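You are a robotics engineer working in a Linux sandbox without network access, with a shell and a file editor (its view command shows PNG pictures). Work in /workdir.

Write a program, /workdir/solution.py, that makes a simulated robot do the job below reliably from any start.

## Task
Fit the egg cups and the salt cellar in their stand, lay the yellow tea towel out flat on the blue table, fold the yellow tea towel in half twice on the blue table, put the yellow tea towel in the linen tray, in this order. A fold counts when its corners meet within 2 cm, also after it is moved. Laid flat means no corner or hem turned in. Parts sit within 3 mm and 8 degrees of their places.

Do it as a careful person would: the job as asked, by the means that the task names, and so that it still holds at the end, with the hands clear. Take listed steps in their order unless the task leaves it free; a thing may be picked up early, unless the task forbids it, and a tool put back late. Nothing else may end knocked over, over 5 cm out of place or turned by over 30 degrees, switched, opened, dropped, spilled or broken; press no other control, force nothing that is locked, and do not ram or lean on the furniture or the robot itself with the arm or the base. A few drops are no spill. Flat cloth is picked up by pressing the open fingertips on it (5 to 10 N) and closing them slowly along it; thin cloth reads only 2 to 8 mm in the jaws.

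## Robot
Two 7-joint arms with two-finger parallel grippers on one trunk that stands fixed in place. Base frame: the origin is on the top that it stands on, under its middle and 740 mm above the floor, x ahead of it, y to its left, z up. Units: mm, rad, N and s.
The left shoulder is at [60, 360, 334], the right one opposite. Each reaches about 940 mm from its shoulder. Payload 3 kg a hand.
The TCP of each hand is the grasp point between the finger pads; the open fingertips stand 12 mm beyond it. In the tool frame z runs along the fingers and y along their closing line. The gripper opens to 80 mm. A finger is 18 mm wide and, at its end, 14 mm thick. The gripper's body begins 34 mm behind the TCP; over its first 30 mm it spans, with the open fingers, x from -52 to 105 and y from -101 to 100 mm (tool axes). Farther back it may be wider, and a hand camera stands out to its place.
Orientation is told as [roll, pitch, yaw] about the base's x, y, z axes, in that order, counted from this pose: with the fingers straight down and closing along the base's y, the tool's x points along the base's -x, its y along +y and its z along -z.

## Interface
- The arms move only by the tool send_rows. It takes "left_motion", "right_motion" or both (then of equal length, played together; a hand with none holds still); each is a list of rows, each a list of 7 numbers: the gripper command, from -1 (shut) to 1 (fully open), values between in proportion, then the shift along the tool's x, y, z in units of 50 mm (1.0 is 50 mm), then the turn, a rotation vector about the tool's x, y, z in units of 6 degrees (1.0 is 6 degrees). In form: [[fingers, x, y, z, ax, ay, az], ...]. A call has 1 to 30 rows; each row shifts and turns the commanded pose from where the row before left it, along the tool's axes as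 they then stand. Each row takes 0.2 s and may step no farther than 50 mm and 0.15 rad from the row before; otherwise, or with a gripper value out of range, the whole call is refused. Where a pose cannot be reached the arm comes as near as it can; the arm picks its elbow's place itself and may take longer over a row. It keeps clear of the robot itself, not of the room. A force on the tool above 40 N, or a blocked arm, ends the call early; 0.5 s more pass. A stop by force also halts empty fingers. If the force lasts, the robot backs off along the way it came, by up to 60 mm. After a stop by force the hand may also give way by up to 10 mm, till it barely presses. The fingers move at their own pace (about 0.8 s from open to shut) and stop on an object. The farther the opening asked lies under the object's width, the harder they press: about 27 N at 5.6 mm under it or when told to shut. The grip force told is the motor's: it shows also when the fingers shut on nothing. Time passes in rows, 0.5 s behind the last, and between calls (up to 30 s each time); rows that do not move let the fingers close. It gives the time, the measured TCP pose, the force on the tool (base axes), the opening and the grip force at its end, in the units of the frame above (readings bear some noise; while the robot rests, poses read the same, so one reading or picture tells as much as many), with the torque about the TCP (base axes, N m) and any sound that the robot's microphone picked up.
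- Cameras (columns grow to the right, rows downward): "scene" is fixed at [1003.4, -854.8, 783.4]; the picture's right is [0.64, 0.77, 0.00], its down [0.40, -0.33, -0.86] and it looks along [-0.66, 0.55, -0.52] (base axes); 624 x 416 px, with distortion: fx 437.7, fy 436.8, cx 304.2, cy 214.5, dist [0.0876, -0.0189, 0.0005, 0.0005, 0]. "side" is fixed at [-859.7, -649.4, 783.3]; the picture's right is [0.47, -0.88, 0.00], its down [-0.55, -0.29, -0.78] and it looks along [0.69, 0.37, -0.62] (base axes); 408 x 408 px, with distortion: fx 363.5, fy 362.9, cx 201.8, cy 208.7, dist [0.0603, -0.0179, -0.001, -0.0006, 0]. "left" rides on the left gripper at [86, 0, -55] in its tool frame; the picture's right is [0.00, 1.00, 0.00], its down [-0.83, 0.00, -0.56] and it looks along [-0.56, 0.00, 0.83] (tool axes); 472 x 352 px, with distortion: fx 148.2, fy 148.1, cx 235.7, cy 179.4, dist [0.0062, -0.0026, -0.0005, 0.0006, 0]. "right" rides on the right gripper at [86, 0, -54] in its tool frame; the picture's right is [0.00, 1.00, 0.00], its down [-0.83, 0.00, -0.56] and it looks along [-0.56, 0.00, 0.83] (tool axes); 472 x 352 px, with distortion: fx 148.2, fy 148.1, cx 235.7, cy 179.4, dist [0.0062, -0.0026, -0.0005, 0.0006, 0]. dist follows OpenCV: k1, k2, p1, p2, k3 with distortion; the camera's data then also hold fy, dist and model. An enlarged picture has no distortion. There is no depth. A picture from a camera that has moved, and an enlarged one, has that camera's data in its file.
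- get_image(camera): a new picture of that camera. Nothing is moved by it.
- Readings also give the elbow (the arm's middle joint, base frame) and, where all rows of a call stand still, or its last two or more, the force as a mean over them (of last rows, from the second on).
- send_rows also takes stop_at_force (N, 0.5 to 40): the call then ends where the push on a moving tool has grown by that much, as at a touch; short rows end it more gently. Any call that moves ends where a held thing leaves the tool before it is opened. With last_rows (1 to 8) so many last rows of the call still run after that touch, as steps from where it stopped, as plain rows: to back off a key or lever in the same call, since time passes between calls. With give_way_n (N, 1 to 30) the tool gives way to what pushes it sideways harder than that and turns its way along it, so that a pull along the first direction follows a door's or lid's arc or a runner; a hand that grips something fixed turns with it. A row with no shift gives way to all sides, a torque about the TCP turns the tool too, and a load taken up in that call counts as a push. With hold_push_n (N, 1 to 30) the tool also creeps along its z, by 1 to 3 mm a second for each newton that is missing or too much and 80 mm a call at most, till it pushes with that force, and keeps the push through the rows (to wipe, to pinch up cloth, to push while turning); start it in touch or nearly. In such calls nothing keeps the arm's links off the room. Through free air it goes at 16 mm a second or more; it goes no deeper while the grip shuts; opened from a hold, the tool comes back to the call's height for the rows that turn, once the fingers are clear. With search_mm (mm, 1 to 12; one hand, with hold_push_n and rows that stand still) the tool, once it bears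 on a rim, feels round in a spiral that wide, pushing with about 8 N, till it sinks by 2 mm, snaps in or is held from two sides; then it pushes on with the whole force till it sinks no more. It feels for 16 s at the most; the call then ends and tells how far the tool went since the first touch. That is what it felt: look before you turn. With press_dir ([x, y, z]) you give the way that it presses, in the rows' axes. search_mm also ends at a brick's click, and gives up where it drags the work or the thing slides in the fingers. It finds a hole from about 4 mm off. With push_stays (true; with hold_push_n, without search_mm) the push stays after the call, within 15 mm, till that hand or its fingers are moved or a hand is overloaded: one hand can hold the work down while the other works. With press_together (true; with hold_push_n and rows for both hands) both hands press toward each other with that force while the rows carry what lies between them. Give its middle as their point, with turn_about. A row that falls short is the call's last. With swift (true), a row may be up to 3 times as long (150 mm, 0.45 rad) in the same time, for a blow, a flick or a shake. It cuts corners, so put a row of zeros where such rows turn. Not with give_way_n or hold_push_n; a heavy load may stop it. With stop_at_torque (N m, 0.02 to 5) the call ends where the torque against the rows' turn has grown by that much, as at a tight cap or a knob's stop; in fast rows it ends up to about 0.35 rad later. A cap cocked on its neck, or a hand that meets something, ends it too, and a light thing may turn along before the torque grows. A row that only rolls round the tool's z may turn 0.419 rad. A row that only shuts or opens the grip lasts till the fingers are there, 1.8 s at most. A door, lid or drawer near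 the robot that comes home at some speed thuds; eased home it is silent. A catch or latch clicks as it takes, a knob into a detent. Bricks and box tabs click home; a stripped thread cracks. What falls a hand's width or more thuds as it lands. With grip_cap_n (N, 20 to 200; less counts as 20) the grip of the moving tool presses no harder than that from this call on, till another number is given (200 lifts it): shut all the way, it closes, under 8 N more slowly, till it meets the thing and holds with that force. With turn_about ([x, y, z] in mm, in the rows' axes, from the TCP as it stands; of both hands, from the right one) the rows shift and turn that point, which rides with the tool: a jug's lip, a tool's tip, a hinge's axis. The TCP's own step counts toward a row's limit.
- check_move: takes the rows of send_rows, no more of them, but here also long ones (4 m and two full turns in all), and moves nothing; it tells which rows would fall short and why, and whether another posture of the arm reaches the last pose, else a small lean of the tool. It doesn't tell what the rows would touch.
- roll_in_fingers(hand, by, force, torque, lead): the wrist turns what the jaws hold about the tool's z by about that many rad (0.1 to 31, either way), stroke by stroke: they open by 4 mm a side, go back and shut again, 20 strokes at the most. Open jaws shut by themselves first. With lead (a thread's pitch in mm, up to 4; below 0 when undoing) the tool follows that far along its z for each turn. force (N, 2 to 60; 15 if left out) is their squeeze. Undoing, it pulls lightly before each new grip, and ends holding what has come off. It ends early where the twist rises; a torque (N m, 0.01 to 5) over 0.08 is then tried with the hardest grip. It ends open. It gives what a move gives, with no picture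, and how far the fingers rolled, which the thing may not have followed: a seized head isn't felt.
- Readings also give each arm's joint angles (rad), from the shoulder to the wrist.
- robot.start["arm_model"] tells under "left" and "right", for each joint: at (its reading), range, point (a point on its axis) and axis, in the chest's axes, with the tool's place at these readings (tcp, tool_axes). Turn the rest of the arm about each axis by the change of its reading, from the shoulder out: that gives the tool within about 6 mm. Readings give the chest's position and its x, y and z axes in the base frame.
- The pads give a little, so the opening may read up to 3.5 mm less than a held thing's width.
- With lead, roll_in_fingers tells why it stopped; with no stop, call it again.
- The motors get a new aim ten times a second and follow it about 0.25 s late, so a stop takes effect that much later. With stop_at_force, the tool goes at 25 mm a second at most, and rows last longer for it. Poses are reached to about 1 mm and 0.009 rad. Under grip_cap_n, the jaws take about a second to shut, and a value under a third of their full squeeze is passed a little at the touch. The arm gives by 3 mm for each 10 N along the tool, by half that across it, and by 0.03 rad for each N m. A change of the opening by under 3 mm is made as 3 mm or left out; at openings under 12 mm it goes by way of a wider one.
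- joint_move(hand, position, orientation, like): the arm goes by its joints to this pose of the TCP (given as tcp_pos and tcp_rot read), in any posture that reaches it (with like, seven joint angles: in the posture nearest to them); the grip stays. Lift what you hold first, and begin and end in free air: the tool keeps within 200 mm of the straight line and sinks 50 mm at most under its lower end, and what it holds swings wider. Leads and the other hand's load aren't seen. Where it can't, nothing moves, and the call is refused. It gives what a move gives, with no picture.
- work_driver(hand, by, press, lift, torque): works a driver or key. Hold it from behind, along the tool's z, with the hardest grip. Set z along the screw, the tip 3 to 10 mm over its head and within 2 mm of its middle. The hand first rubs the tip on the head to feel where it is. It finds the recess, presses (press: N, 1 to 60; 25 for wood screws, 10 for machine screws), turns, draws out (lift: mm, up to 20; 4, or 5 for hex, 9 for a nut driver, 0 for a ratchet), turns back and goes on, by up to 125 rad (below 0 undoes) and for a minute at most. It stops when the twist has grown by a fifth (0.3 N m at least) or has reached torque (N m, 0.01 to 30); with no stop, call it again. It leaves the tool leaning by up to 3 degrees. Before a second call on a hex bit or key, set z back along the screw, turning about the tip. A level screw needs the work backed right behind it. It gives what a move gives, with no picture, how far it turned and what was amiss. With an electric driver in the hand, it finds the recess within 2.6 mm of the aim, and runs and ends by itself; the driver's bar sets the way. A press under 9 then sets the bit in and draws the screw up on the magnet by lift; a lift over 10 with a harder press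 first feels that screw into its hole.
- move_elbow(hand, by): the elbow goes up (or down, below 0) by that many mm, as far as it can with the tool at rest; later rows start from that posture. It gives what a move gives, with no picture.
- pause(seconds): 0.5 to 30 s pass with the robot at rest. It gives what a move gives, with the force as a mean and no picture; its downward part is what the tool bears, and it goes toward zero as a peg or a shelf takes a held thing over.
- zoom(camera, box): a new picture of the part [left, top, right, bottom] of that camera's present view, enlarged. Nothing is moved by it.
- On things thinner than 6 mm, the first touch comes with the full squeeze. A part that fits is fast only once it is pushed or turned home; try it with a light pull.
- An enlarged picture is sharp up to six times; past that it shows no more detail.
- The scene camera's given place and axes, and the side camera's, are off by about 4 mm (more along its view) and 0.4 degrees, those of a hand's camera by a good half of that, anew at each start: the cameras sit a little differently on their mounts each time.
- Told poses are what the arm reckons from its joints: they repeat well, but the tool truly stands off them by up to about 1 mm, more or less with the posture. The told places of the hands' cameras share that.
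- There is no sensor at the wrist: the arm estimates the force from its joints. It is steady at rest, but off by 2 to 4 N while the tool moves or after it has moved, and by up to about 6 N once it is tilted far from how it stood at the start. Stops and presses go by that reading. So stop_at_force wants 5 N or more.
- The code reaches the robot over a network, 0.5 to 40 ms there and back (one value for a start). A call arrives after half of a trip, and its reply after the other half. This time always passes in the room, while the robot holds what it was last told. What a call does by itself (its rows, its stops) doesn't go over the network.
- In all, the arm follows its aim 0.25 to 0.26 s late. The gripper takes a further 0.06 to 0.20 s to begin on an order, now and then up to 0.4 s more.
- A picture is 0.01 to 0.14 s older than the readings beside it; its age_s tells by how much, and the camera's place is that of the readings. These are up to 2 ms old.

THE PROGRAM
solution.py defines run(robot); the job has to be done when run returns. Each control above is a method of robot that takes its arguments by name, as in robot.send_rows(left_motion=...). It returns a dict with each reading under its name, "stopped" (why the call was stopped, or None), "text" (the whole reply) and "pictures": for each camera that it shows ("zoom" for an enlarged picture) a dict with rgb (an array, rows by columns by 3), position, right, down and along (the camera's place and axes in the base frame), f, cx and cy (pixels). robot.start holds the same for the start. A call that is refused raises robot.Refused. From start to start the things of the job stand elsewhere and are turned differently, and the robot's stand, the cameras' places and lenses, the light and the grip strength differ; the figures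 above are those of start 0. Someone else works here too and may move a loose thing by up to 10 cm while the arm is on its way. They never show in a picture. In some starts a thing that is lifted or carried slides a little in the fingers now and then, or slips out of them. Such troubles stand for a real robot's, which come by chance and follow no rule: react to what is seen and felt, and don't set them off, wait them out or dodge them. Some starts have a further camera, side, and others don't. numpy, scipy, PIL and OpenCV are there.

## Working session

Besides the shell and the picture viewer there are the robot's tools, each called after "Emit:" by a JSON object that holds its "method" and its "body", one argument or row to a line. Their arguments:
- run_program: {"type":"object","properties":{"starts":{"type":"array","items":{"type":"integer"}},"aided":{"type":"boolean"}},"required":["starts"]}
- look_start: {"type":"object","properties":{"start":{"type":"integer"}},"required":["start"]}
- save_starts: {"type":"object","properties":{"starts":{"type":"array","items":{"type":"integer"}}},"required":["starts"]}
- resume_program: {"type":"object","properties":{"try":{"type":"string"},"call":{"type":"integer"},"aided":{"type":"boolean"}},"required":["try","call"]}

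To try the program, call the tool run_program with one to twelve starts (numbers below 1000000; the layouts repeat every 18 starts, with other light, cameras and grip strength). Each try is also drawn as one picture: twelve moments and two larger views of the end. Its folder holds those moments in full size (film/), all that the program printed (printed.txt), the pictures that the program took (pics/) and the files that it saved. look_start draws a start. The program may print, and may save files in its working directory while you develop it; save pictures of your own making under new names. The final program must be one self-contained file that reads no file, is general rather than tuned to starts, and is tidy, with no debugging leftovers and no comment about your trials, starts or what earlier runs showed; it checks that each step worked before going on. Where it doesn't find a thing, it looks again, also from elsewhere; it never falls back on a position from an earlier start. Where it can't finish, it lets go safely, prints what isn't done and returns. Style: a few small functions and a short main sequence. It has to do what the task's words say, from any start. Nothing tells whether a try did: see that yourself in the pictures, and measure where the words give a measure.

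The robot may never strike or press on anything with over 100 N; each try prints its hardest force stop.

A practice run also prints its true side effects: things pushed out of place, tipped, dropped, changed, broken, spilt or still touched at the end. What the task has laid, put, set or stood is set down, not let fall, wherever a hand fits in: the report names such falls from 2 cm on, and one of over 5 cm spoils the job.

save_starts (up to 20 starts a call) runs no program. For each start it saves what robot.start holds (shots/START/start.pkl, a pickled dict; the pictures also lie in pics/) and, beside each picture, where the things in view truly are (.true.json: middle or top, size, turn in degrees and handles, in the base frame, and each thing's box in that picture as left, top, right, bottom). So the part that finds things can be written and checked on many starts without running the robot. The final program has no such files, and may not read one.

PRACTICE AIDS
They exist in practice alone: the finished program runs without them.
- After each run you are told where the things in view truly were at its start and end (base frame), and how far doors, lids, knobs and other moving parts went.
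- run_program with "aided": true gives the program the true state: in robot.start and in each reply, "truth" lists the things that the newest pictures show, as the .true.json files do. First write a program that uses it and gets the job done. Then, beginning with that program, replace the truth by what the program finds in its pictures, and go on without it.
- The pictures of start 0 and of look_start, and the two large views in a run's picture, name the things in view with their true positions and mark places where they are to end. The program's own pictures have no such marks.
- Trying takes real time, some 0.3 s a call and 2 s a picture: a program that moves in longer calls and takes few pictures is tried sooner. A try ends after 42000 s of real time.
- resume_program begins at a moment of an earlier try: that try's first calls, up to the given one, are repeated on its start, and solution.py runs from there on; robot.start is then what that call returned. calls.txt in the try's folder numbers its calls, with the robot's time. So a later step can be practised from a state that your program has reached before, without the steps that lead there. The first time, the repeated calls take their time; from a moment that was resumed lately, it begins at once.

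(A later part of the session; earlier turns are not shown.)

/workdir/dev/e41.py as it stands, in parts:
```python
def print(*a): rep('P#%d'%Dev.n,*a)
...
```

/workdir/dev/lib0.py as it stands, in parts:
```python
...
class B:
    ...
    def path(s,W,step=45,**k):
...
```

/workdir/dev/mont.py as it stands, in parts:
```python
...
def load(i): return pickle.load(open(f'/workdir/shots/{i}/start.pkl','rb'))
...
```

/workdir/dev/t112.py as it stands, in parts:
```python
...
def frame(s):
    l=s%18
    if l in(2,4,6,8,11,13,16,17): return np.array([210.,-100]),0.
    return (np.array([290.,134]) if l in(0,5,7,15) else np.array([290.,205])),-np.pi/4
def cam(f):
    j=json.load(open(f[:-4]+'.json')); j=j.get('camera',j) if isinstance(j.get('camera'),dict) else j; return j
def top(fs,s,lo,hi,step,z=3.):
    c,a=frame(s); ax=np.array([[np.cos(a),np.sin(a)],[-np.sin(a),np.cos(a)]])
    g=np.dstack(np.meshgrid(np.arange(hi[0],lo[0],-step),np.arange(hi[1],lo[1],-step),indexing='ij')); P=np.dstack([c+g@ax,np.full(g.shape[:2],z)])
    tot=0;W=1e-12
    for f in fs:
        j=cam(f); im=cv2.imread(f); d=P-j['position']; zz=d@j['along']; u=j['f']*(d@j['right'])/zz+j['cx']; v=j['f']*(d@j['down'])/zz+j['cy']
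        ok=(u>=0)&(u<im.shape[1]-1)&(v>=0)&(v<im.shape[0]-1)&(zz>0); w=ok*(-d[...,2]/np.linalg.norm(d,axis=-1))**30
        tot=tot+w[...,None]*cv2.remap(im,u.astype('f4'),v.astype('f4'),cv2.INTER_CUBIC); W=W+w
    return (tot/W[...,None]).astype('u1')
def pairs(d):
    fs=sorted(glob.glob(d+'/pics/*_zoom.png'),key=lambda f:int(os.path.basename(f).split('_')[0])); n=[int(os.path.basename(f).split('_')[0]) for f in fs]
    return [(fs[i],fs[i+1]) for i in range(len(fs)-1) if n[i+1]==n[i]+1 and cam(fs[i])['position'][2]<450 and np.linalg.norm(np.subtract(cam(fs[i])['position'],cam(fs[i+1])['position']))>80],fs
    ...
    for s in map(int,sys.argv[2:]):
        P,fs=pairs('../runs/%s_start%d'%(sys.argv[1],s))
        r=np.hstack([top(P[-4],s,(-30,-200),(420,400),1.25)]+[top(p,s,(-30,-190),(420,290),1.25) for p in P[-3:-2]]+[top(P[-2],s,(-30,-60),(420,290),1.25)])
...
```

View /workdir/dev/v.png

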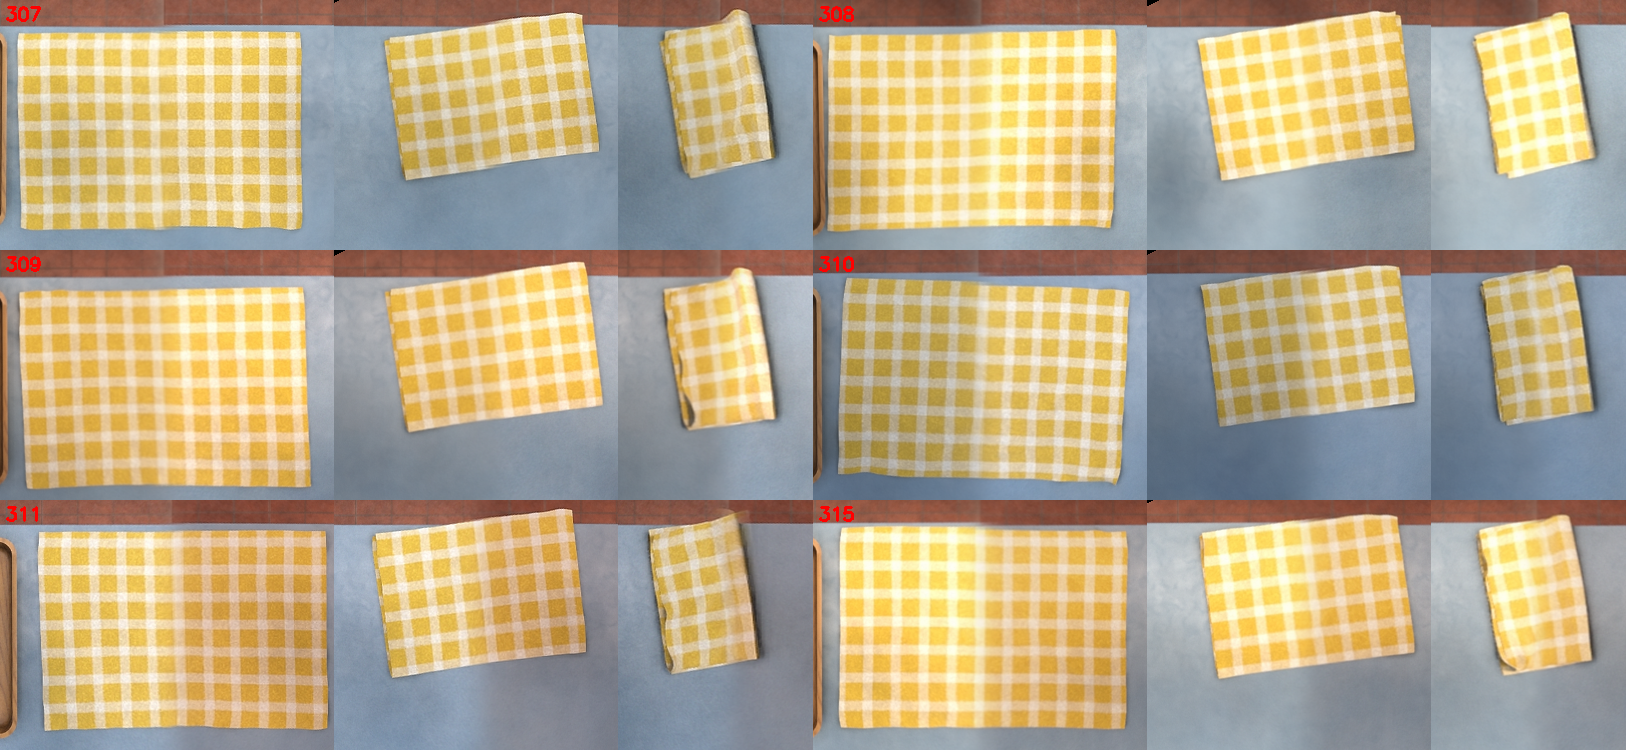

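```bash
cd /workdir/dev; cat > t130.py <<'E'
from t112 import *
def area(p,s):
    im=top(p,s,(-30,-200),(374,380),4.).astype(float); return ((im[...,2]>im[...,0]*1.35)&(im[...,1]>im[...,0]*1.25)).mean()
rows=[]
for s in map(int,sys.argv[2:]):
    P,fs=pairs('../runs/%s_start%d'%(sys.argv[1],s)); P=P[-9:]; A=np.array([area(p,s) for p in P]); A/=A.max()
    f=np.where(A>.8)[0][-1]; two=[k for k in range(f+2,len(P)) if A[k]<.36]
    print(s,[(os.path.basename(P[k][0]),round(A[k],2)) for k in range(f,len(P))])
    ims=[]
    for k in two[:4]:
        r=top(P[k],s,(70,-30),(420,250),0.9,z=8.); cv2.putText(r,'%d %s'%(s,os.path.basename(P[k][0])[:4]),(5,20),0,.6,(0,0,255),2); cv2.line(r,(10,375),(32,375),(0,0,255),2); ims.append(r)
    while len(ims)<3: ims.append(0*ims[0])
    rows.append(np.hstack(ims[:3]))
if len(rows)%2: rows.append(0*rows[0])
cv2.imwrite('v.png',np.vstack([np.hstack(rows[i:i+2]) for i in range(0,len(rows),2)]))
E
python3 t130.py 101 303 305 306 315 308 301
```

```text
303 [('601_zoom.png', np.float64(1.0)), ('628_zoom.png', np.float64(0.5)), ('660_zoom.png', np.float64(0.25)), ('661_zoom.png', np.float64(0.24)), ('690_zoom.png', np.float64(0.54))]
305 [('1373_zoom.png', np.float64(1.0)), ('1403_zoom.png', np.float64(0.51)), ('1431_zoom.png', np.float64(0.24)), ('1432_zoom.png', np.float64(0.24)), ('1462_zoom.png', np.float64(0.53))]
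306 [('483_zoom.png', np.float64(1.0)), ('508_zoom.png', np.float64(0.49)), ('539_zoom.png', np.float64(0.2)), ('540_zoom.png', np.float64(0.2)), ('571_zoom.png', np.float64(0.51))]
315 [('640_zoom.png', np.float64(1.0)), ('670_zoom.png', np.float64(0.49)), ('705_zoom.png', np.float64(0.23)), ('706_zoom.png', np.float64(0.23)), ('738_zoom.png', np.float64(0.52))]
308 [('301_zoom.png', np.float64(1.0)), ('332_zoom.png', np.float64(0.51)), ('366_zoom.png', np.float64(0.2)), ('367_zoom.png', np.float64(0.18)), ('397_zoom.png', np.float64(0.53))]
301 [('482_zoom.png', np.float64(1.0)), ('511_zoom.png', np.float64(0.49)), ('541_zoom.png', np.float64(0.26)), ('542_zoom.png', np.float64(0.25)), ('572_zoom.png', np.float64(0.55))]
```

View /workdir/dev/v.png

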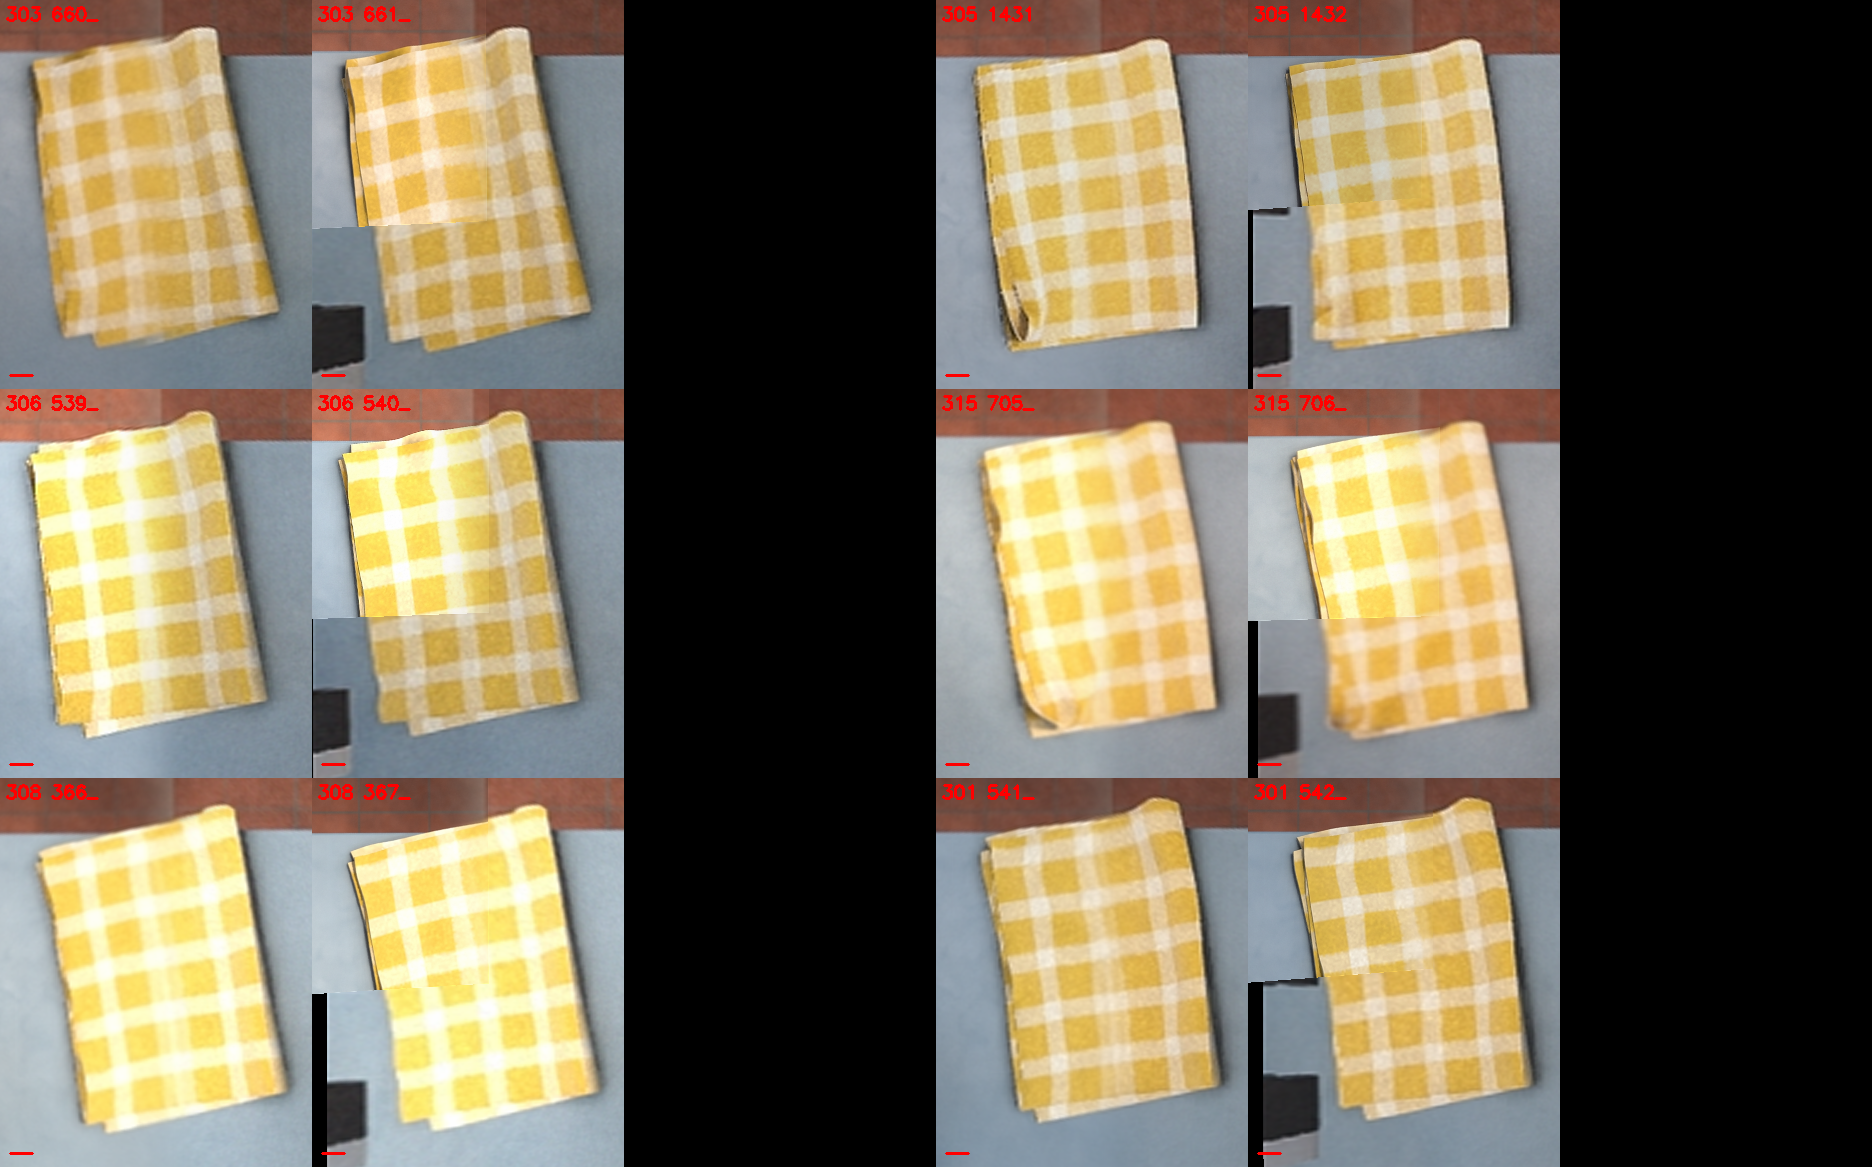

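```bash
cd /workdir; grep -n "^def " solution.py | sed -n '/pinch/,$p'; grep -n "def fold_again" -A75 solution.py | head -150
```

```text
1613:def pinch(rig, table, spots, opening, layers=1, roll=0.0, sweep=0.0, wary=False, rise=39.0):
1653:def on_bare_table(table, point):
1658:def out_of_reach(table, hand, points):
1664:def pinch_tip(rig, table, hand, patch, tip, depth, wish):
1676:def take_tip(rig, table, hand, way, middle, patch=None, toward=None):
1688:def hold(rig, table):
1694:def check_hold(rig, hands=HANDS):
1699:def stretch(rig, table, most):
1709:def lay(rig, table, span, profile, y=MIDDLE, step=32.0):
1715:def let_go(rig, table, hands=HANDS, opening=40.0, away=(0.0, 0.0)):
1729:def fetch_towel(rig, table):
1753:def carry_over(rig, table):
1770:def stretch_diagonal(rig, table, slack_span):
1778:def lay_flaps(rig, table, span):
1784:def find_tail(rig, table):
1793:def hold_corners(rig, table, patch, way):
1823:def upper_flap(patch):
1831:def choose_flap(rig, table):
1844:def lay_out_by_flap(rig, table, hand):
1852:def trails(rig, table, hand):
1861:def lay_out(rig, table):
1878:def pinch_corners(rig, table, patch, ends, beside=14, depths=(0, 5, 12)):
1895:def relay_by_diagonal(rig, table, patch, sound):
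1905:def stroke(rig, table, patch, ends, within, draw_to=None):
1926:def smooth_out(rig, table):
1942:def flatten(rig, table, patch, way, from_scratch):
1977:def pinch_middle(rig, table, patch):
1990:def hang_over_edge(rig, pair, centre, turn, z, y):
1999:def fold_once(rig, table, patch):
2020:def edge_pose(table, x, y, z, opening):
2027:def grip_edge(rig, table, y):
2044:def take_right_edge(rig, table, patch, layers, inset):
2061:def fold_again(rig, table, patch):
2089:def twice_folded(rig, table):
2096:def draw_to_edge(rig, table, patch):
2110:def load_tray(rig, table):
2134:def towel_in_tray(view, table):
2146:def check_tray(rig, table):
2154:def check_folds(rig, table, patch):
2163:def empty_tray(rig, table):
2187:def find_towel(rig, table, attempt):
2201:def drop_towel(rig, table):
2221:def put_towel_away(rig, table):
2239:def run(robot):
2061:def fold_again(rig, table, patch):
2062-    """Carries the right edge of the doubled towel over onto its left one; the right hand turns over with it."""
2063-    near_left, far_left, _, near_right = take_right_edge(rig, table, patch, 2, 16.0).corners
2064-    first, turn = dict(rig.aim), angle_of(-across(near_left - near_right))
2065-    grips = {h: turned(table.of(first[h]) - near_right, -turn) for h in HANDS}
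2066-    ends = {"left": lifted(near_left + turned(grips["left"] * [1, -1] + (3, 20), turn), 22.0),
2067-            "right": lifted(near_left + (grips["right"][0] + 7) * unit(far_left - near_left) - 13 * across(heading(turn)), 25.0)}
2068-    shares = np.linspace(0, 1, 13)[1:]
2069-    fullness = np.where(shares < 0.5, 1.4, 1.15)
2070-    arch = 150 * (1 - abs(2 * shares - 1) ** fullness) ** (1 / fullness)
2071-    paths = {}
2072-    for h, lean in (("left", (0.0, 0.0)), ("right", (-0.65, 0.2))):
2073-        last = pose(table.at(ends[h][:2]), ends[h][2], first[h][3], np.array(lean) @ table.axes)
2074-        paths[h] = first[h] + shares[:, None] * (last - first[h])
2075-        paths[h][:, 2] += arch * (0.92 if h == "left" else 1.0)
2076-    paths["right"][:, 3] -= np.interp(shares, (0, 0.2, 0.7, 1), (0, 1.1, 1.7, 2.7))
2077-    rig.go(paths, 24.0)
2078-    check_hold(rig)
2079-    rig.jaws({"left": [24.0], "right": [16.0]})
2080-    away = np.r_[45 * table.axes[0], 15.0, 0.0, 0.25 * table.axes[0]]
2081-    rig.go({"right": [rig.aim["right"] + away], "left": [shifted(rig.aim["left"], dz=30)]}, 14.0)
2082-    rest(rig, table, "left")
2083-    patch = twice_folded(rig, table)
2084-    if corner_rise(rig, table, "left", patch.tips[1], patch.tips[3]) > MOST_RISE:
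2085-        raise Trouble("a corner stands up from the second fold")
2086-    return patch
2087-
2088-
2089-def twice_folded(rig, table):
2090-    patch = survey(rig, table)
2091-    if patch.misfit(TWICE_FOLDED) > 13:
2092-        raise Trouble("the second fold is not true")
2093-    return patch
2094-
2095-
2096-def draw_to_edge(rig, table, patch):
2097-    """Sets the fingertips on the folded towel, by its fold, and draws it along till that stands over the front edge."""
2098-    hand, (far, near) = "right", patch.corners[2:]
2099-    along = unit(far - near)
2100-    low = table.pose(hand, near + 165 * along + 18 * across(along), 21, angle_of(across(along)))
2101-    rig.opening[hand] = 44.0
2102-    rig.go({hand: [shifted(low, dz=70)]})
2103-    rig.go({hand: [low]}, step=18.0)
2104-    rig.press({hand: 1.6})
2105-    way = (FRONT + 48 - TWICE_FOLDED[0] - near[0]) * along @ table.axes
2106-    rig.move({hand: [rig.aim[hand] + [*way, -0.3, -0.08, 0.0, 0.0]]}, step=5.0)
2107-    rig.rise([hand], 40)
2108-
2109-
2110-def load_tray(rig, table):
2111-    """Brings the tray up behind the folded towel, lets that hang from its fold and draws it in over the rim."""
2112-    slide_tray(rig, table, (135.0, 430.0, 0.1), (128.0, 425.0, 1.4), (45.0, 408.0, 1.4), (12.0, 260.0, 1.5), TRAY_BEHIND)
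2113-    take_right_edge(rig, table, twice_folded(rig, table), 3, 22.0)
2114-    (centre, span, turn), (middle, angle) = hold(rig, table), table.tray
2115-    aside = 114 - span / 2
2116-
2117-    def pair(xy, z, turn):
2118-        way = heading(np.pi / 2 + turn)
2119-        twist, lean = [np.interp(z, (35, 90, 190), values) for values in ((0.0, 0.3, 0.75), (0.22, 0.25, 0.25))]
2120-        return {"left": table.pose("left", xy + way * span / 2, z, turn - np.pi / 2, True, -0.2 * way),
2121-                "right": table.pose("right", xy - way * span / 2, z, turn - twist, True, lean * way + 0.2 * across(way))}
2122-
2123-    follow(rig, [pair(centre + (-20, 70), 190, turn)], 30.0)
2124-    hang_over_edge(rig, pair, centre + (-20, 70), turn, 190, middle[1] + aside)
2125-    follow(rig, [pair((x, middle[1] + aside), z, 0.0) for x, z in ((FRONT + 55, 93), (FRONT - 10, 75), (270, 55), (190, 60))], 28.0)
2126-    follow(rig, [pair(middle + turned((aside, inward), angle), z, angle - np.pi / 2)
2127-                 for inward, z in ((-145, 75), (-80, 85), (10, 70), (49, 48), (62, 34))], 20.0)
2128-    check_hold(rig)
2129-    rig.jaws({"left": [30.0], "right": [56.0]})
2130-    rig.rise(HANDS, 36)
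2131-    rig.shift(HANDS, *70 * table.axes[0], 80)
2132-
2133-
2134-def towel_in_tray(view, table):
2135-    """The towel in and round the tray, in the tray's frame. It is told from the wood by being less red."""
2136-    grid = lattice(-TRAY_HALF - 60, TRAY_HALF + 60, 1.5)
```

```bash
cd /workdir; sed -n 1960,2254p solution.py; python3 - <<'E'
import json,glob
f=sorted(glob.glob('shots/*/pics/*scene*.true.json'))[0]
j=json.load(open(f)); 
for t in (j if isinstance(j,list) else j.get('things',j)):
    if 'towel' in json.dumps(t): print(t)
E
```

```text
            relay_by_diagonal(rig, table, patch, sound)
            fresh, turns = OTHER[sound], 0
        else:
            held, turns = pinch_corners(rig, table, patch, NEAR_CORNER if held else FAR_CORNER, 31), turns + 1
            if held:
                lay_out(rig, table)
    raise Trouble("the towel does not lie flat")


# ---------------------------------------------------------------- folding the towel and putting it away

ONCE_FOLDED, TWICE_FOLDED = np.array([257.0, 355.0]), np.array([256.0, 179.0])
SLANT = 0.13
MOST_RISE = 12.0
TRAY_BEHIND = np.array([3.0, 95.0, np.pi / 2])


def pinch_middle(rig, table, patch):
    """Takes the flat towel by the line that halves it, with the left hand near and the right one far."""
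    way, hands = unit(patch.far - patch.near), HANDS
    ends = {"left": patch.brink(patch.near, way), "right": patch.brink(patch.far, -way)}
    follow(rig, [table.pair((patch.near + patch.far) / 2, TOWEL[0] - 28, 200, turn) for turn in (0.4, 0.8, 1.2, 1.57)])
    for inset in (14, 18, 22):
        hands = pinch(rig, table, {h: (ends[h] + SIDE[h] * inset * way, across(way)) for h in hands}, 58.0)
        if not hands:
            return
        let_go(rig, table, hands, 58.0)
    raise Trouble("the towel cannot be picked up by its middle")


def hang_over_edge(rig, pair, centre, turn, z, y):
    """Takes the towel, hanging, out beyond the front edge, and turns it to face that. pair gives the hands' poses."""
    rig.raise_elbows()
    out = np.array([FRONT + 55, y])
    follow(rig, [pair(centre + (out - centre) * k * k, z, turn * (1 - k)) for k in np.linspace(0, 1, 7)[1:]], 40.0)
    rig.raise_elbows()
    check_hold(rig)


def fold_once(rig, table, patch):
    """Lets the towel hang from its middle, and draws it in over the front edge till just one corner stands over."""
    pinch_middle(rig, table, patch)
    (centre, span, turn), y = hold(rig, table), max(table.of(holes_of(table.stand, CUP))[:, 1].max() + 292, -10.0)

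    def pair(xy, z, turn):
        return table.pair(xy, span + 2, z, turn)

    follow(rig, [pair(centre, z, turn) for z in (128, 300)])
    hang_over_edge(rig, pair, centre, turn, 300, y + 30)
    follow(rig, [pair((FRONT + 55, y + 30), 135, 0.0)] + [pair((143, y) + out * heading(SLANT), z, SLANT)
                                                          for out, z in ((215, 110), (72, 55), (20, 30), (0, 22))], 28.0)
    check_hold(rig)
    rig.grip(HANDS, 24.0)
    rig.shift(HANDS, *-36 * heading(SLANT + table.angle), 14, step=10.0)
    patch = survey(rig, table, middle=y + 10, spread=165.0)
    if patch.misfit(ONCE_FOLDED) > 10:
        raise Trouble("the first fold is not true")
    return patch


def edge_pose(table, x, y, z, opening):
    """A pose of the right hand from beyond the front edge, with the tip of its lower finger at that point."""
    xy = table.at((FRONT + x, y))
    p = pose(xy, z, wrist_yaw("right", xy, np.pi / 2 + table.angle), -0.74 * table.axes[0])
    return shifted(p, *axes_of(p) @ [0.0, opening / 2, -12.0])


def grip_edge(rig, table, y):
    """Takes all the layers of the edge that stands over, by their faces. The lower finger comes up close to the table."""
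    hand = "right"
    joints, costs = present_space(rig, table, hand).best_postures(edge_pose(table, 30, y, 90, 80)[None, None])
    if not np.isfinite(costs[0]) or not travel(rig, table, hand, joints[0]):
        raise Trouble("the right arm cannot get to the table's edge")
    rig.opening[hand] = 80.0
    rig.go({hand: [edge_pose(table, 64, y, 15, 80)]})
    for out in (0, 3, 6):
        rig.go({hand: [edge_pose(table, x + out, y, -36, 80) for x in (53, 11)]}, step=15.0)
        if not rig.move({hand: [edge_pose(table, x + out, y, z, 80) for x, z in ((11, -23), (7, -15), (6, 3), (0, 8))]}, step=6.0):
            rig.jaws({hand: [70, 60, 50, 40, 30, 20, 12]}, {hand: axes_of(rig.aim[hand])[:, 1] / 2})
            return rig.grip([hand], 0.0)
        rig.go({hand: [edge_pose(table, 53, y, -36, 80)]}, step=15.0)
    raise Trouble("the lower finger does not get past the table's edge")


def take_right_edge(rig, table, patch, layers, inset):
    """Takes the folded towel by its right edge. The left hand scoops up the corner at which the fold ties its layers."""
    for deeper in (0, 4, -2, 8):
        rest(rig, table, "right")
        far, near = patch.corners[2:]
        along = unit(far - near)
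        point = patch.brink(near + 22 * along, across(along)) + (9 + deeper) * across(along)
        rig.go({"left": [table.pose("left", point, 200, 0.0)]})
        if not pinch(rig, table, {"left": (point, across(along))}, 42.0, layers, roll=0.09, sweep=-1.0, rise=17.0):
            grip_edge(rig, table, far[1] + inset)
            break
        let_go(rig, table, ["left"], 24.0)
        patch = survey(rig, table, middle=patch.near[1], spread=165.0)
    check_hold(rig)
    return patch


def fold_again(rig, table, patch):
    """Carries the right edge of the doubled towel over onto its left one; the right hand turns over with it."""
    near_left, far_left, _, near_right = take_right_edge(rig, table, patch, 2, 16.0).corners
    first, turn = dict(rig.aim), angle_of(-across(near_left - near_right))
    grips = {h: turned(table.of(first[h]) - near_right, -turn) for h in HANDS}
    ends = {"left": lifted(near_left + turned(grips["left"] * [1, -1] + (3, 20), turn), 22.0),
            "right": lifted(near_left + (grips["right"][0] + 7) * unit(far_left - near_left) - 13 * across(heading(turn)), 25.0)}
    shares = np.linspace(0, 1, 13)[1:]
    fullness = np.where(shares < 0.5, 1.4, 1.15)
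    arch = 150 * (1 - abs(2 * shares - 1) ** fullness) ** (1 / fullness)
    paths = {}
    for h, lean in (("left", (0.0, 0.0)), ("right", (-0.65, 0.2))):
        last = pose(table.at(ends[h][:2]), ends[h][2], first[h][3], np.array(lean) @ table.axes)
        paths[h] = first[h] + shares[:, None] * (last - first[h])
        paths[h][:, 2] += arch * (0.92 if h == "left" else 1.0)
    paths["right"][:, 3] -= np.interp(shares, (0, 0.2, 0.7, 1), (0, 1.1, 1.7, 2.7))
    rig.go(paths, 24.0)
    check_hold(rig)
    rig.jaws({"left": [24.0], "right": [16.0]})
    away = np.r_[45 * table.axes[0], 15.0, 0.0, 0.25 * table.axes[0]]
    rig.go({"right": [rig.aim["right"] + away], "left": [shifted(rig.aim["left"], dz=30)]}, 14.0)
    rest(rig, table, "left")
    patch = twice_folded(rig, table)
    if corner_rise(rig, table, "left", patch.tips[1], patch.tips[3]) > MOST_RISE:
        raise Trouble("a corner stands up from the second fold")
    return patch


def twice_folded(rig, table):
    patch = survey(rig, table)
    if patch.misfit(TWICE_FOLDED) > 13:
        raise Trouble("the second fold is not true")
    return patch


def draw_to_edge(rig, table, patch):
    """Sets the fingertips on the folded towel, by its fold, and draws it along till that stands over the front edge."""
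    hand, (far, near) = "right", patch.corners[2:]
    along = unit(far - near)
    low = table.pose(hand, near + 165 * along + 18 * across(along), 21, angle_of(across(along)))
    rig.opening[hand] = 44.0
    rig.go({hand: [shifted(low, dz=70)]})
    rig.go({hand: [low]}, step=18.0)
    rig.press({hand: 1.6})
    way = (FRONT + 48 - TWICE_FOLDED[0] - near[0]) * along @ table.axes
    rig.move({hand: [rig.aim[hand] + [*way, -0.3, -0.08, 0.0, 0.0]]}, step=5.0)
    rig.rise([hand], 40)


def load_tray(rig, table):
    """Brings the tray up behind the folded towel, lets that hang from its fold and draws it in over the rim."""
    slide_tray(rig, table, (135.0, 430.0, 0.1), (128.0, 425.0, 1.4), (45.0, 408.0, 1.4), (12.0, 260.0, 1.5), TRAY_BEHIND)
    take_right_edge(rig, table, twice_folded(rig, table), 3, 22.0)
    (centre, span, turn), (middle, angle) = hold(rig, table), table.tray
    aside = 114 - span / 2

    def pair(xy, z, turn):
        way = heading(np.pi / 2 + turn)
        twist, lean = [np.interp(z, (35, 90, 190), values) for values in ((0.0, 0.3, 0.75), (0.22, 0.25, 0.25))]
        return {"left": table.pose("left", xy + way * span / 2, z, turn - np.pi / 2, True, -0.2 * way),
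                "right": table.pose("right", xy - way * span / 2, z, turn - twist, True, lean * way + 0.2 * across(way))}

    follow(rig, [pair(centre + (-20, 70), 190, turn)], 30.0)
    hang_over_edge(rig, pair, centre + (-20, 70), turn, 190, middle[1] + aside)
    follow(rig, [pair((x, middle[1] + aside), z, 0.0) for x, z in ((FRONT + 55, 93), (FRONT - 10, 75), (270, 55), (190, 60))], 28.0)
    follow(rig, [pair(middle + turned((aside, inward), angle), z, angle - np.pi / 2)
                 for inward, z in ((-145, 75), (-80, 85), (10, 70), (49, 48), (62, 34))], 20.0)
    check_hold(rig)
    rig.jaws({"left": [30.0], "right": [56.0]})
    rig.rise(HANDS, 36)
    rig.shift(HANDS, *70 * table.axes[0], 80)


def towel_in_tray(view, table):
    """The towel in and round the tray, in the tray's frame. It is told from the wood by being less red."""
    grid = lattice(-TRAY_HALF - 60, TRAY_HALF + 60, 1.5)
    colour, seen = top_view([view], lifted(table.at(table.tray[0] + turned(grid, table.tray[1])), TRAY_FLOOR + 4))
    red, warm, depth = colour[..., 1] - colour[..., 2], seen & (colour[..., 1] > 0.25), inside(grid, 0, 0, TRAY_HALF)
    yellow = cv2.morphologyEx((warm & (colour[..., 1] > 0.6) & (colour[..., 2] > 0.5)).astype(np.uint8), cv2.MORPH_OPEN, disc(3))
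    wood = warm & (depth > 0) & (cv2.dilate(yellow, disc(12)) == 0)
    limit = 0.6 * np.median(red[yellow > 0]) + 0.4 * np.median(red[wood]) if yellow.any() else -np.inf
    cloth = (red < limit) & (warm | seen & (depth > 8)) | yellow
    return Patch(grid, main_part(cv2.morphologyEx(cloth, cv2.MORPH_OPEN, disc(2)), yellow), colour)


def check_tray(rig, table):
    rest(rig, table, "right")
    patch = towel_in_tray(see_tray(rig, table), table)
    if (abs(patch.points) > TRAY_HALF + 12).any():
        raise Trouble("the towel does not lie within the tray")
    return patch


def check_folds(rig, table, patch):
    """A layer that has slid shows as a step at a corner of the open side, or as too wide a towel."""
    if patch.misfit(TWICE_FOLDED) > 9 or patch.curls[2:].max() > 8.5 or patch.sides[::2].max() > 186:
        raise Trouble("the folds have not held")
    middle, angle = table.tray
    if corner_rise(rig, table, "left", middle + turned(patch.tips[3], angle), middle, TRAY_FLOOR + 4) > MOST_RISE:
        raise Trouble("a corner stands up from the folds")


def empty_tray(rig, table):
    """Draws the towel out of the tray, if it is there, and leaves it on the table."""
    for _ in range(3):
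        rest(rig, table, "right")
        view = see_tray(rig, table)
        try:
            points = towel_in_tray(view, table).points
        except Trouble:
            return
        points = points[(abs(points) < TRAY_HALF - 35).all(1)]
        if len(points) < 100:
            return
        point = table.tray[0] + turned(nearest(points, points.mean(0)), table.tray[1])
        rig.go({"left": [table.pose("left", point, 170, -np.pi / 2)]})
        if not pinch(rig, table, {"left": (point, np.array([1.0, 0.0]))}, 50.0, layers=6, wary=True):
            rig.go({"left": [table.pose("left", xy, z, -np.pi / 2, True) for xy, z in ((point, 480), ((290, -60), 480), ((290, -60), 130))]})
        let_go(rig, table, ["left"])


# ---------------------------------------------------------------- the job

ROUNDS = 10


def find_towel(rig, table, attempt):
    """The towel on the blue table, fetched there if need be, and the way in which to look for a corner of it."""
    try:
        patch = survey(rig, table)
        if patch.area > 12000:
            folded = min(patch.misfit(TWICE_FOLDED), patch.misfit(ONCE_FOLDED)) < 30
            return patch, (1.0, 1.0) if folded else heading(2.4 * attempt - 1.6)
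    except Trouble:
        pass
    rest(rig, table, "left")
    fetch_towel(rig, table)
    return survey(rig, table), (1.0, 0.25)


def drop_towel(rig, table):
    """Puts down what the hands hold of the towel, in the middle of the table, and lifts them."""
    held = [h for h in HANDS if rig.holds(h)]
    for h in set(HANDS) - set(held):
        with contextlib.suppress(Trouble):
            rig.grip([h], 40.0)
            rig.rise([h], max(0.0, 160 - rig.aim[h][2]), 24.0)
            if held:
                rest(rig, table, h)
    if held:
        with contextlib.suppress(Trouble):
            lift(rig, table, held, 300)
            for x, z in ((200.0, 330), (90.0, 120)):
                pair = table.pair(np.array([x, MIDDLE]), min(hold(rig, table)[1], 300) if len(held) > 1 else 0, z)
                rig.go({h: [pair[h]] for h in held}, 36.0)
        with contextlib.suppress(Trouble):
            let_go(rig, table, held)
        rig.grip(held, 40.0)


def put_towel_away(rig, table):
    """Lays the towel out, folds it twice and puts it in the tray; if anything goes wrong, it begins again."""
    for attempt in range(ROUNDS):
        try:
            if attempt:
                empty_tray(rig, table)
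            slide_tray(rig, table, TRAY_ASIDE)
            patch = flatten(rig, table, *find_towel(rig, table, attempt), from_scratch=attempt % 2 == 0)
            patch = fold_again(rig, table, fold_once(rig, table, patch))
            draw_to_edge(rig, table, patch)
            load_tray(rig, table)
            return check_folds(rig, table, check_tray(rig, table))
        except (Trouble, ValueError, IndexError) as trouble:
            print("Beginning again with the towel, because", trouble)
            drop_towel(rig, table)
    raise Trouble("the towel is not folded and in the tray")


def run(robot):
    rig = Rig(robot)
    table = find_table(rig)
    try:
        fill_stand(rig, table)
        see_tray(rig, table)
        home = np.r_[table.tray]
        try:
            put_towel_away(rig, table)
        finally:
            slide_tray(rig, table, (160.0, 280.0, home[2]), home)
        check_tray(rig, table)
    except Trouble as trouble:
        print("The job is not done:", trouble)
        drop_towel(rig, table)
{'name': 'yellow tea towel', 'centre': [-385.0, -485.0, 20.0], 'corners': [[-399.0, -640.0, 1.0], [-231.0, -452.0, 1.0], [-489.0, -415.0, 20.0], [-536.0, -567.0, 14.0]], 'top_z': 72.0, 'own_corners': [[-231.0, -452.0, 1.0], [-343.0, -502.0, 1.0], [-403.0, -473.0, 42.0], [-399.0, -640.0, 1.0]], 'lies_open': 0.25, 'box': [78, 190, 156, 229]}
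```

```bash
cd /workdir/dev; cat > t131.py <<'E'
from t112 import *
sel={303:660,306:539,308:366,301:541}
rows=[]
for s,n in sel.items():
    d='../runs/101_start%d/pics/'%s
    P,fs=pairs('../runs/101_start%d'%s)
    last=P[-1]
    ims=[]
    for f in (d+'%d_zoom.png'%n,d+'%d_zoom.png'%(n+1))+last:
        second=f in last
        c,a=frame(s); ax=np.array([[np.cos(a),np.sin(a)],[-np.sin(a),np.cos(a)]])
        p=np.array(cam(f)['position']); print(s,os.path.basename(f),(ax@(p[:2]-c)).round(),p[2])
        r=top([f],s,(80,90),(240,250),0.4,z=4.); cv2.putText(r,'%d %s'%(s,os.path.basename(f)[:4]),(5,20),0,.6,(0,0,255),2); cv2.line(r,(10,390),(60,390),(0,0,255),2); ims.append(r)
    rows.append(np.hstack(ims))
cv2.imwrite('v.png',np.vstack(rows[:3]))
E
python3 t131.py; grep -n "def see_tray" -A22 ../solution.py; grep -n "def curls\|def misfit" -A12 ../solution.py
```

```text
303 660_zoom.png [188. 407.] 353.7
303 661_zoom.png [ 188. -194.] 354.6
303 690_zoom.png [189. 407.] 354.8
303 691_zoom.png [ 187. -194.] 355.0
306 539_zoom.png [190. 407.] 354.6
306 540_zoom.png [ 189. -195.] 354.5
306 571_zoom.png [190. 406.] 355.0
306 572_zoom.png [ 190. -195.] 354.3
308 366_zoom.png [188. 395.] 354.5
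308 367_zoom.png [ 190. -207.] 354.8
308 397_zoom.png [189. 394.] 354.7
308 398_zoom.png [ 190. -208.] 354.8
301 541_zoom.png [189. 392.] 353.3
301 542_zoom.png [ 189. -210.] 354.6
301 572_zoom.png [187. 390.] 353.4
301 573_zoom.png [ 190. -211.] 354.0
1374:def see_tray(rig, table):
1375-    """Looks down on the tray, from further places if it is not where it was."""
1376-    centre, angle = table.tray
1377-    for spot, reach in ((centre, 170), ((150.0, 380.0), 240), ((150.0, 150.0), 240)):
1378-        if hover(rig, table, "left", np.maximum(spot, (120, 0)), 350, -np.pi / 2):
1379-            view = look(rig, "left", square(table.at(spot), 90 + reach, 15))
1380-            found = TRAY.fit([view], table.at(centre), angle + table.angle)
1381-            if found[2] < 0.6:
1382-                found = TRAY.find([view], lambda grid, _: length(table.of(grid) - spot) < reach)
1383-            if found[2] > 0.4:
1384-                table.tray = table.of(found[0]), wrap(found[1] - table.angle, 0.7, np.pi)
1385-                return view
1386-    raise Trouble("the tray is not to be seen")
1387-
1388-
1389-def rim_poses(table, places):
1390-    """The left hand's poses on the rim of a long side while the tray goes through places: x, y and turn."""
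1391-    options = []
1392-    for turn, pitch, along in itertools.product((0.0, np.pi), (0.0, 0.15, -0.2, -0.4), (0.0, 40.0, 80.0)):
1393-        points = table.at([place[:2] + turned((along, -113.0), place[2]) for place in places])
1394-        yaws = places[:, 2] + table.angle + turn
1395-        middles = bearing("left", points) - 0.785
1396-        yaws = yaws + 2 * np.pi * np.round((middles - yaws).mean() / (2 * np.pi))
1487:    def misfits(self, size):
1488-        """How far the corners lie from those of such a rectangle, as much of it as is over the table."""
1489-        corners = self.corners.copy()
1490-        for far, near in ((1, 0), (2, 3)):
1491-            side, over = corners[far] - corners[near], max(self.tips[far, 0], corners[far, 0]) > FRONT - 7
1492-            corners[far] += unit(side) * max(0.0, size[0] - length(side)) * over
1493-        corners, ideal = corners - corners.mean(0), QUARTERS * size / 2
1494-        turn = np.arctan2((across(ideal) * corners).sum(), (ideal * corners).sum())
1495-        return length(turned(ideal, turn) - corners)
1496-
1497:    def misfit(self, size):
1498-        return self.misfits(size).max()
1499-
1500-    def flaws(self):
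1501-        """How much is amiss at each corner of the towel, laid out."""
1502-        return np.maximum(self.misfits(TOWEL), self.curls + 2)
1503-
1504-    def is_gathered(self):
1505-        return self.misfit(TOWEL) > 26 or self.sides[::2].mean() < TOWEL[1] - 22
1506-
1507-    def is_flat(self):
1508-        whole = (self.sides > np.tile(TOWEL[::-1], 2) - 12).all() and self.area > 0.95 * TOWEL.prod()
1509-        return whole and self.flaws().max() < 9.5 and self.tips[:, 0].max() < FRONT - 4
```

View /workdir/dev/v.png

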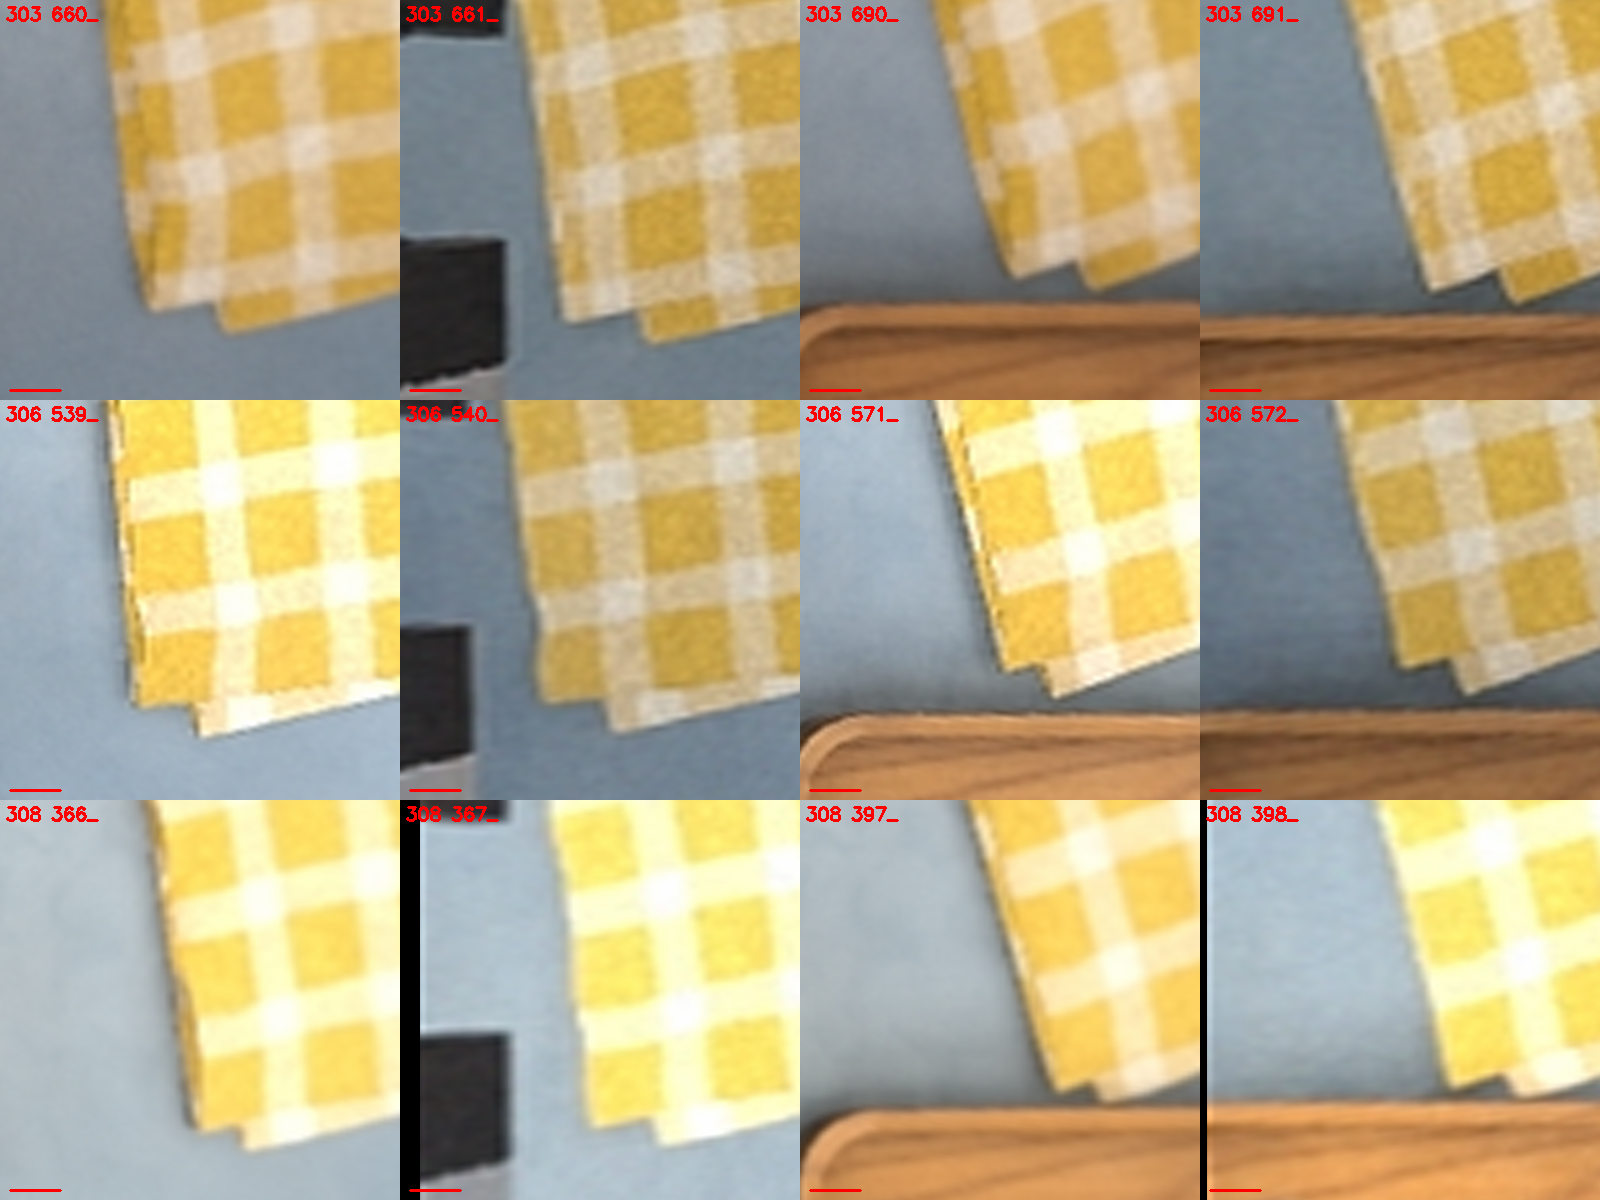

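```bash
cd /workdir/dev; cat > t132.py <<'E'
from t112 import *
S=[301,302,303,304,305,306,307,308,309,310,311,315]
A=[];B=[]
for s in S:
    P,fs=pairs('../runs/101_start%d'%s)
    r=top([P[-1][0]],s,(90,90),(240,240),0.4,z=4.); cv2.putText(r,'%d'%s,(5,20),0,.6,(0,0,255),2); cv2.line(r,(10,365),(60,365),(0,0,255),2); A.append(r)
    f=fs[-5]
    r=top([f],s,(-120,-70),(130,260),0.7,z=12.); cv2.putText(r,'%d %s'%(s,os.path.basename(f)[:4]),(5,20),0,.6,(0,0,255),2); cv2.line(r,(10,345),(39,345),(0,0,255),2); B.append(r)
cv2.imwrite('v.png',np.vstack([np.hstack(A[i:i+4]) for i in (0,4,8)]))
cv2.imwrite('v2.png',np.vstack([np.hstack(B[i:i+4]) for i in (0,4,8)]))
E
python3 t132.py; ls -d ../runs/*_start* | sed 's/.*runs\///' | awk -F_ '$1>=90' | tr '\n' ' '; grep -l "(3, 20), turn" ../runs/*/solution.py | wc -l; grep -h 'grips\["left"\] \* \[1, -1\]' ../runs/*/solution.py | sort | uniq -c
```

```text
090_start220 091_start220 092_start220 093_start234 093_start236 093_start237 093_start239 093_start240 093_start242 093_start243 093_start246 093_start247 093_start250 093_start251 093_start253 094_start188 094_start192 094_start212 094_start234 094_start240 094_start247 094_start250 094_start251 094_start253 094_start256 094_start257 094_start261 095_start234 095_start248 095_start254 095_start255 095_start257 095_start258 095_start260 095_start261 095_start262 095_start263 095_start267 095_start271 096_start272 096_start273 096_start274 096_start275 096_start276 096_start277 096_start278 096_start279 096_start280 096_start281 096_start282 096_start283 097_start284 097_start285 097_start286 097_start287 097_start288 097_start289 097_start291 097_start293 097_start295 097_start297 097_start298 097_start300 098_start288 099_start205 099_start279 099_start282 099_start284 099_start285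 099_start288 099_start293 099_start295 100_start261 100_start282 100_start284 100_start286 100_start287 100_start289 100_start291 100_start295 100_start298 100_start300 101_start301 101_start302 101_start303 101_start304 101_start305 101_start306 101_start307 101_start308 101_start309 101_start310 101_start311 101_start315 30
     61     ends = {"left": lifted(near_left + turned(grips["left"] * [1, -1] + (0, 16), turn), 22.0),
     43     ends = {"left": lifted(near_left + turned(grips["left"] * [1, -1] + (0, 23), turn), 22.0),
     17     ends = {"left": lifted(near_left + turned(grips["left"] * [1, -1] + (0, 8), turn), 22.0),
     30     ends = {"left": lifted(near_left + turned(grips["left"] * [1, -1] + (3, 20), turn), 22.0),
```

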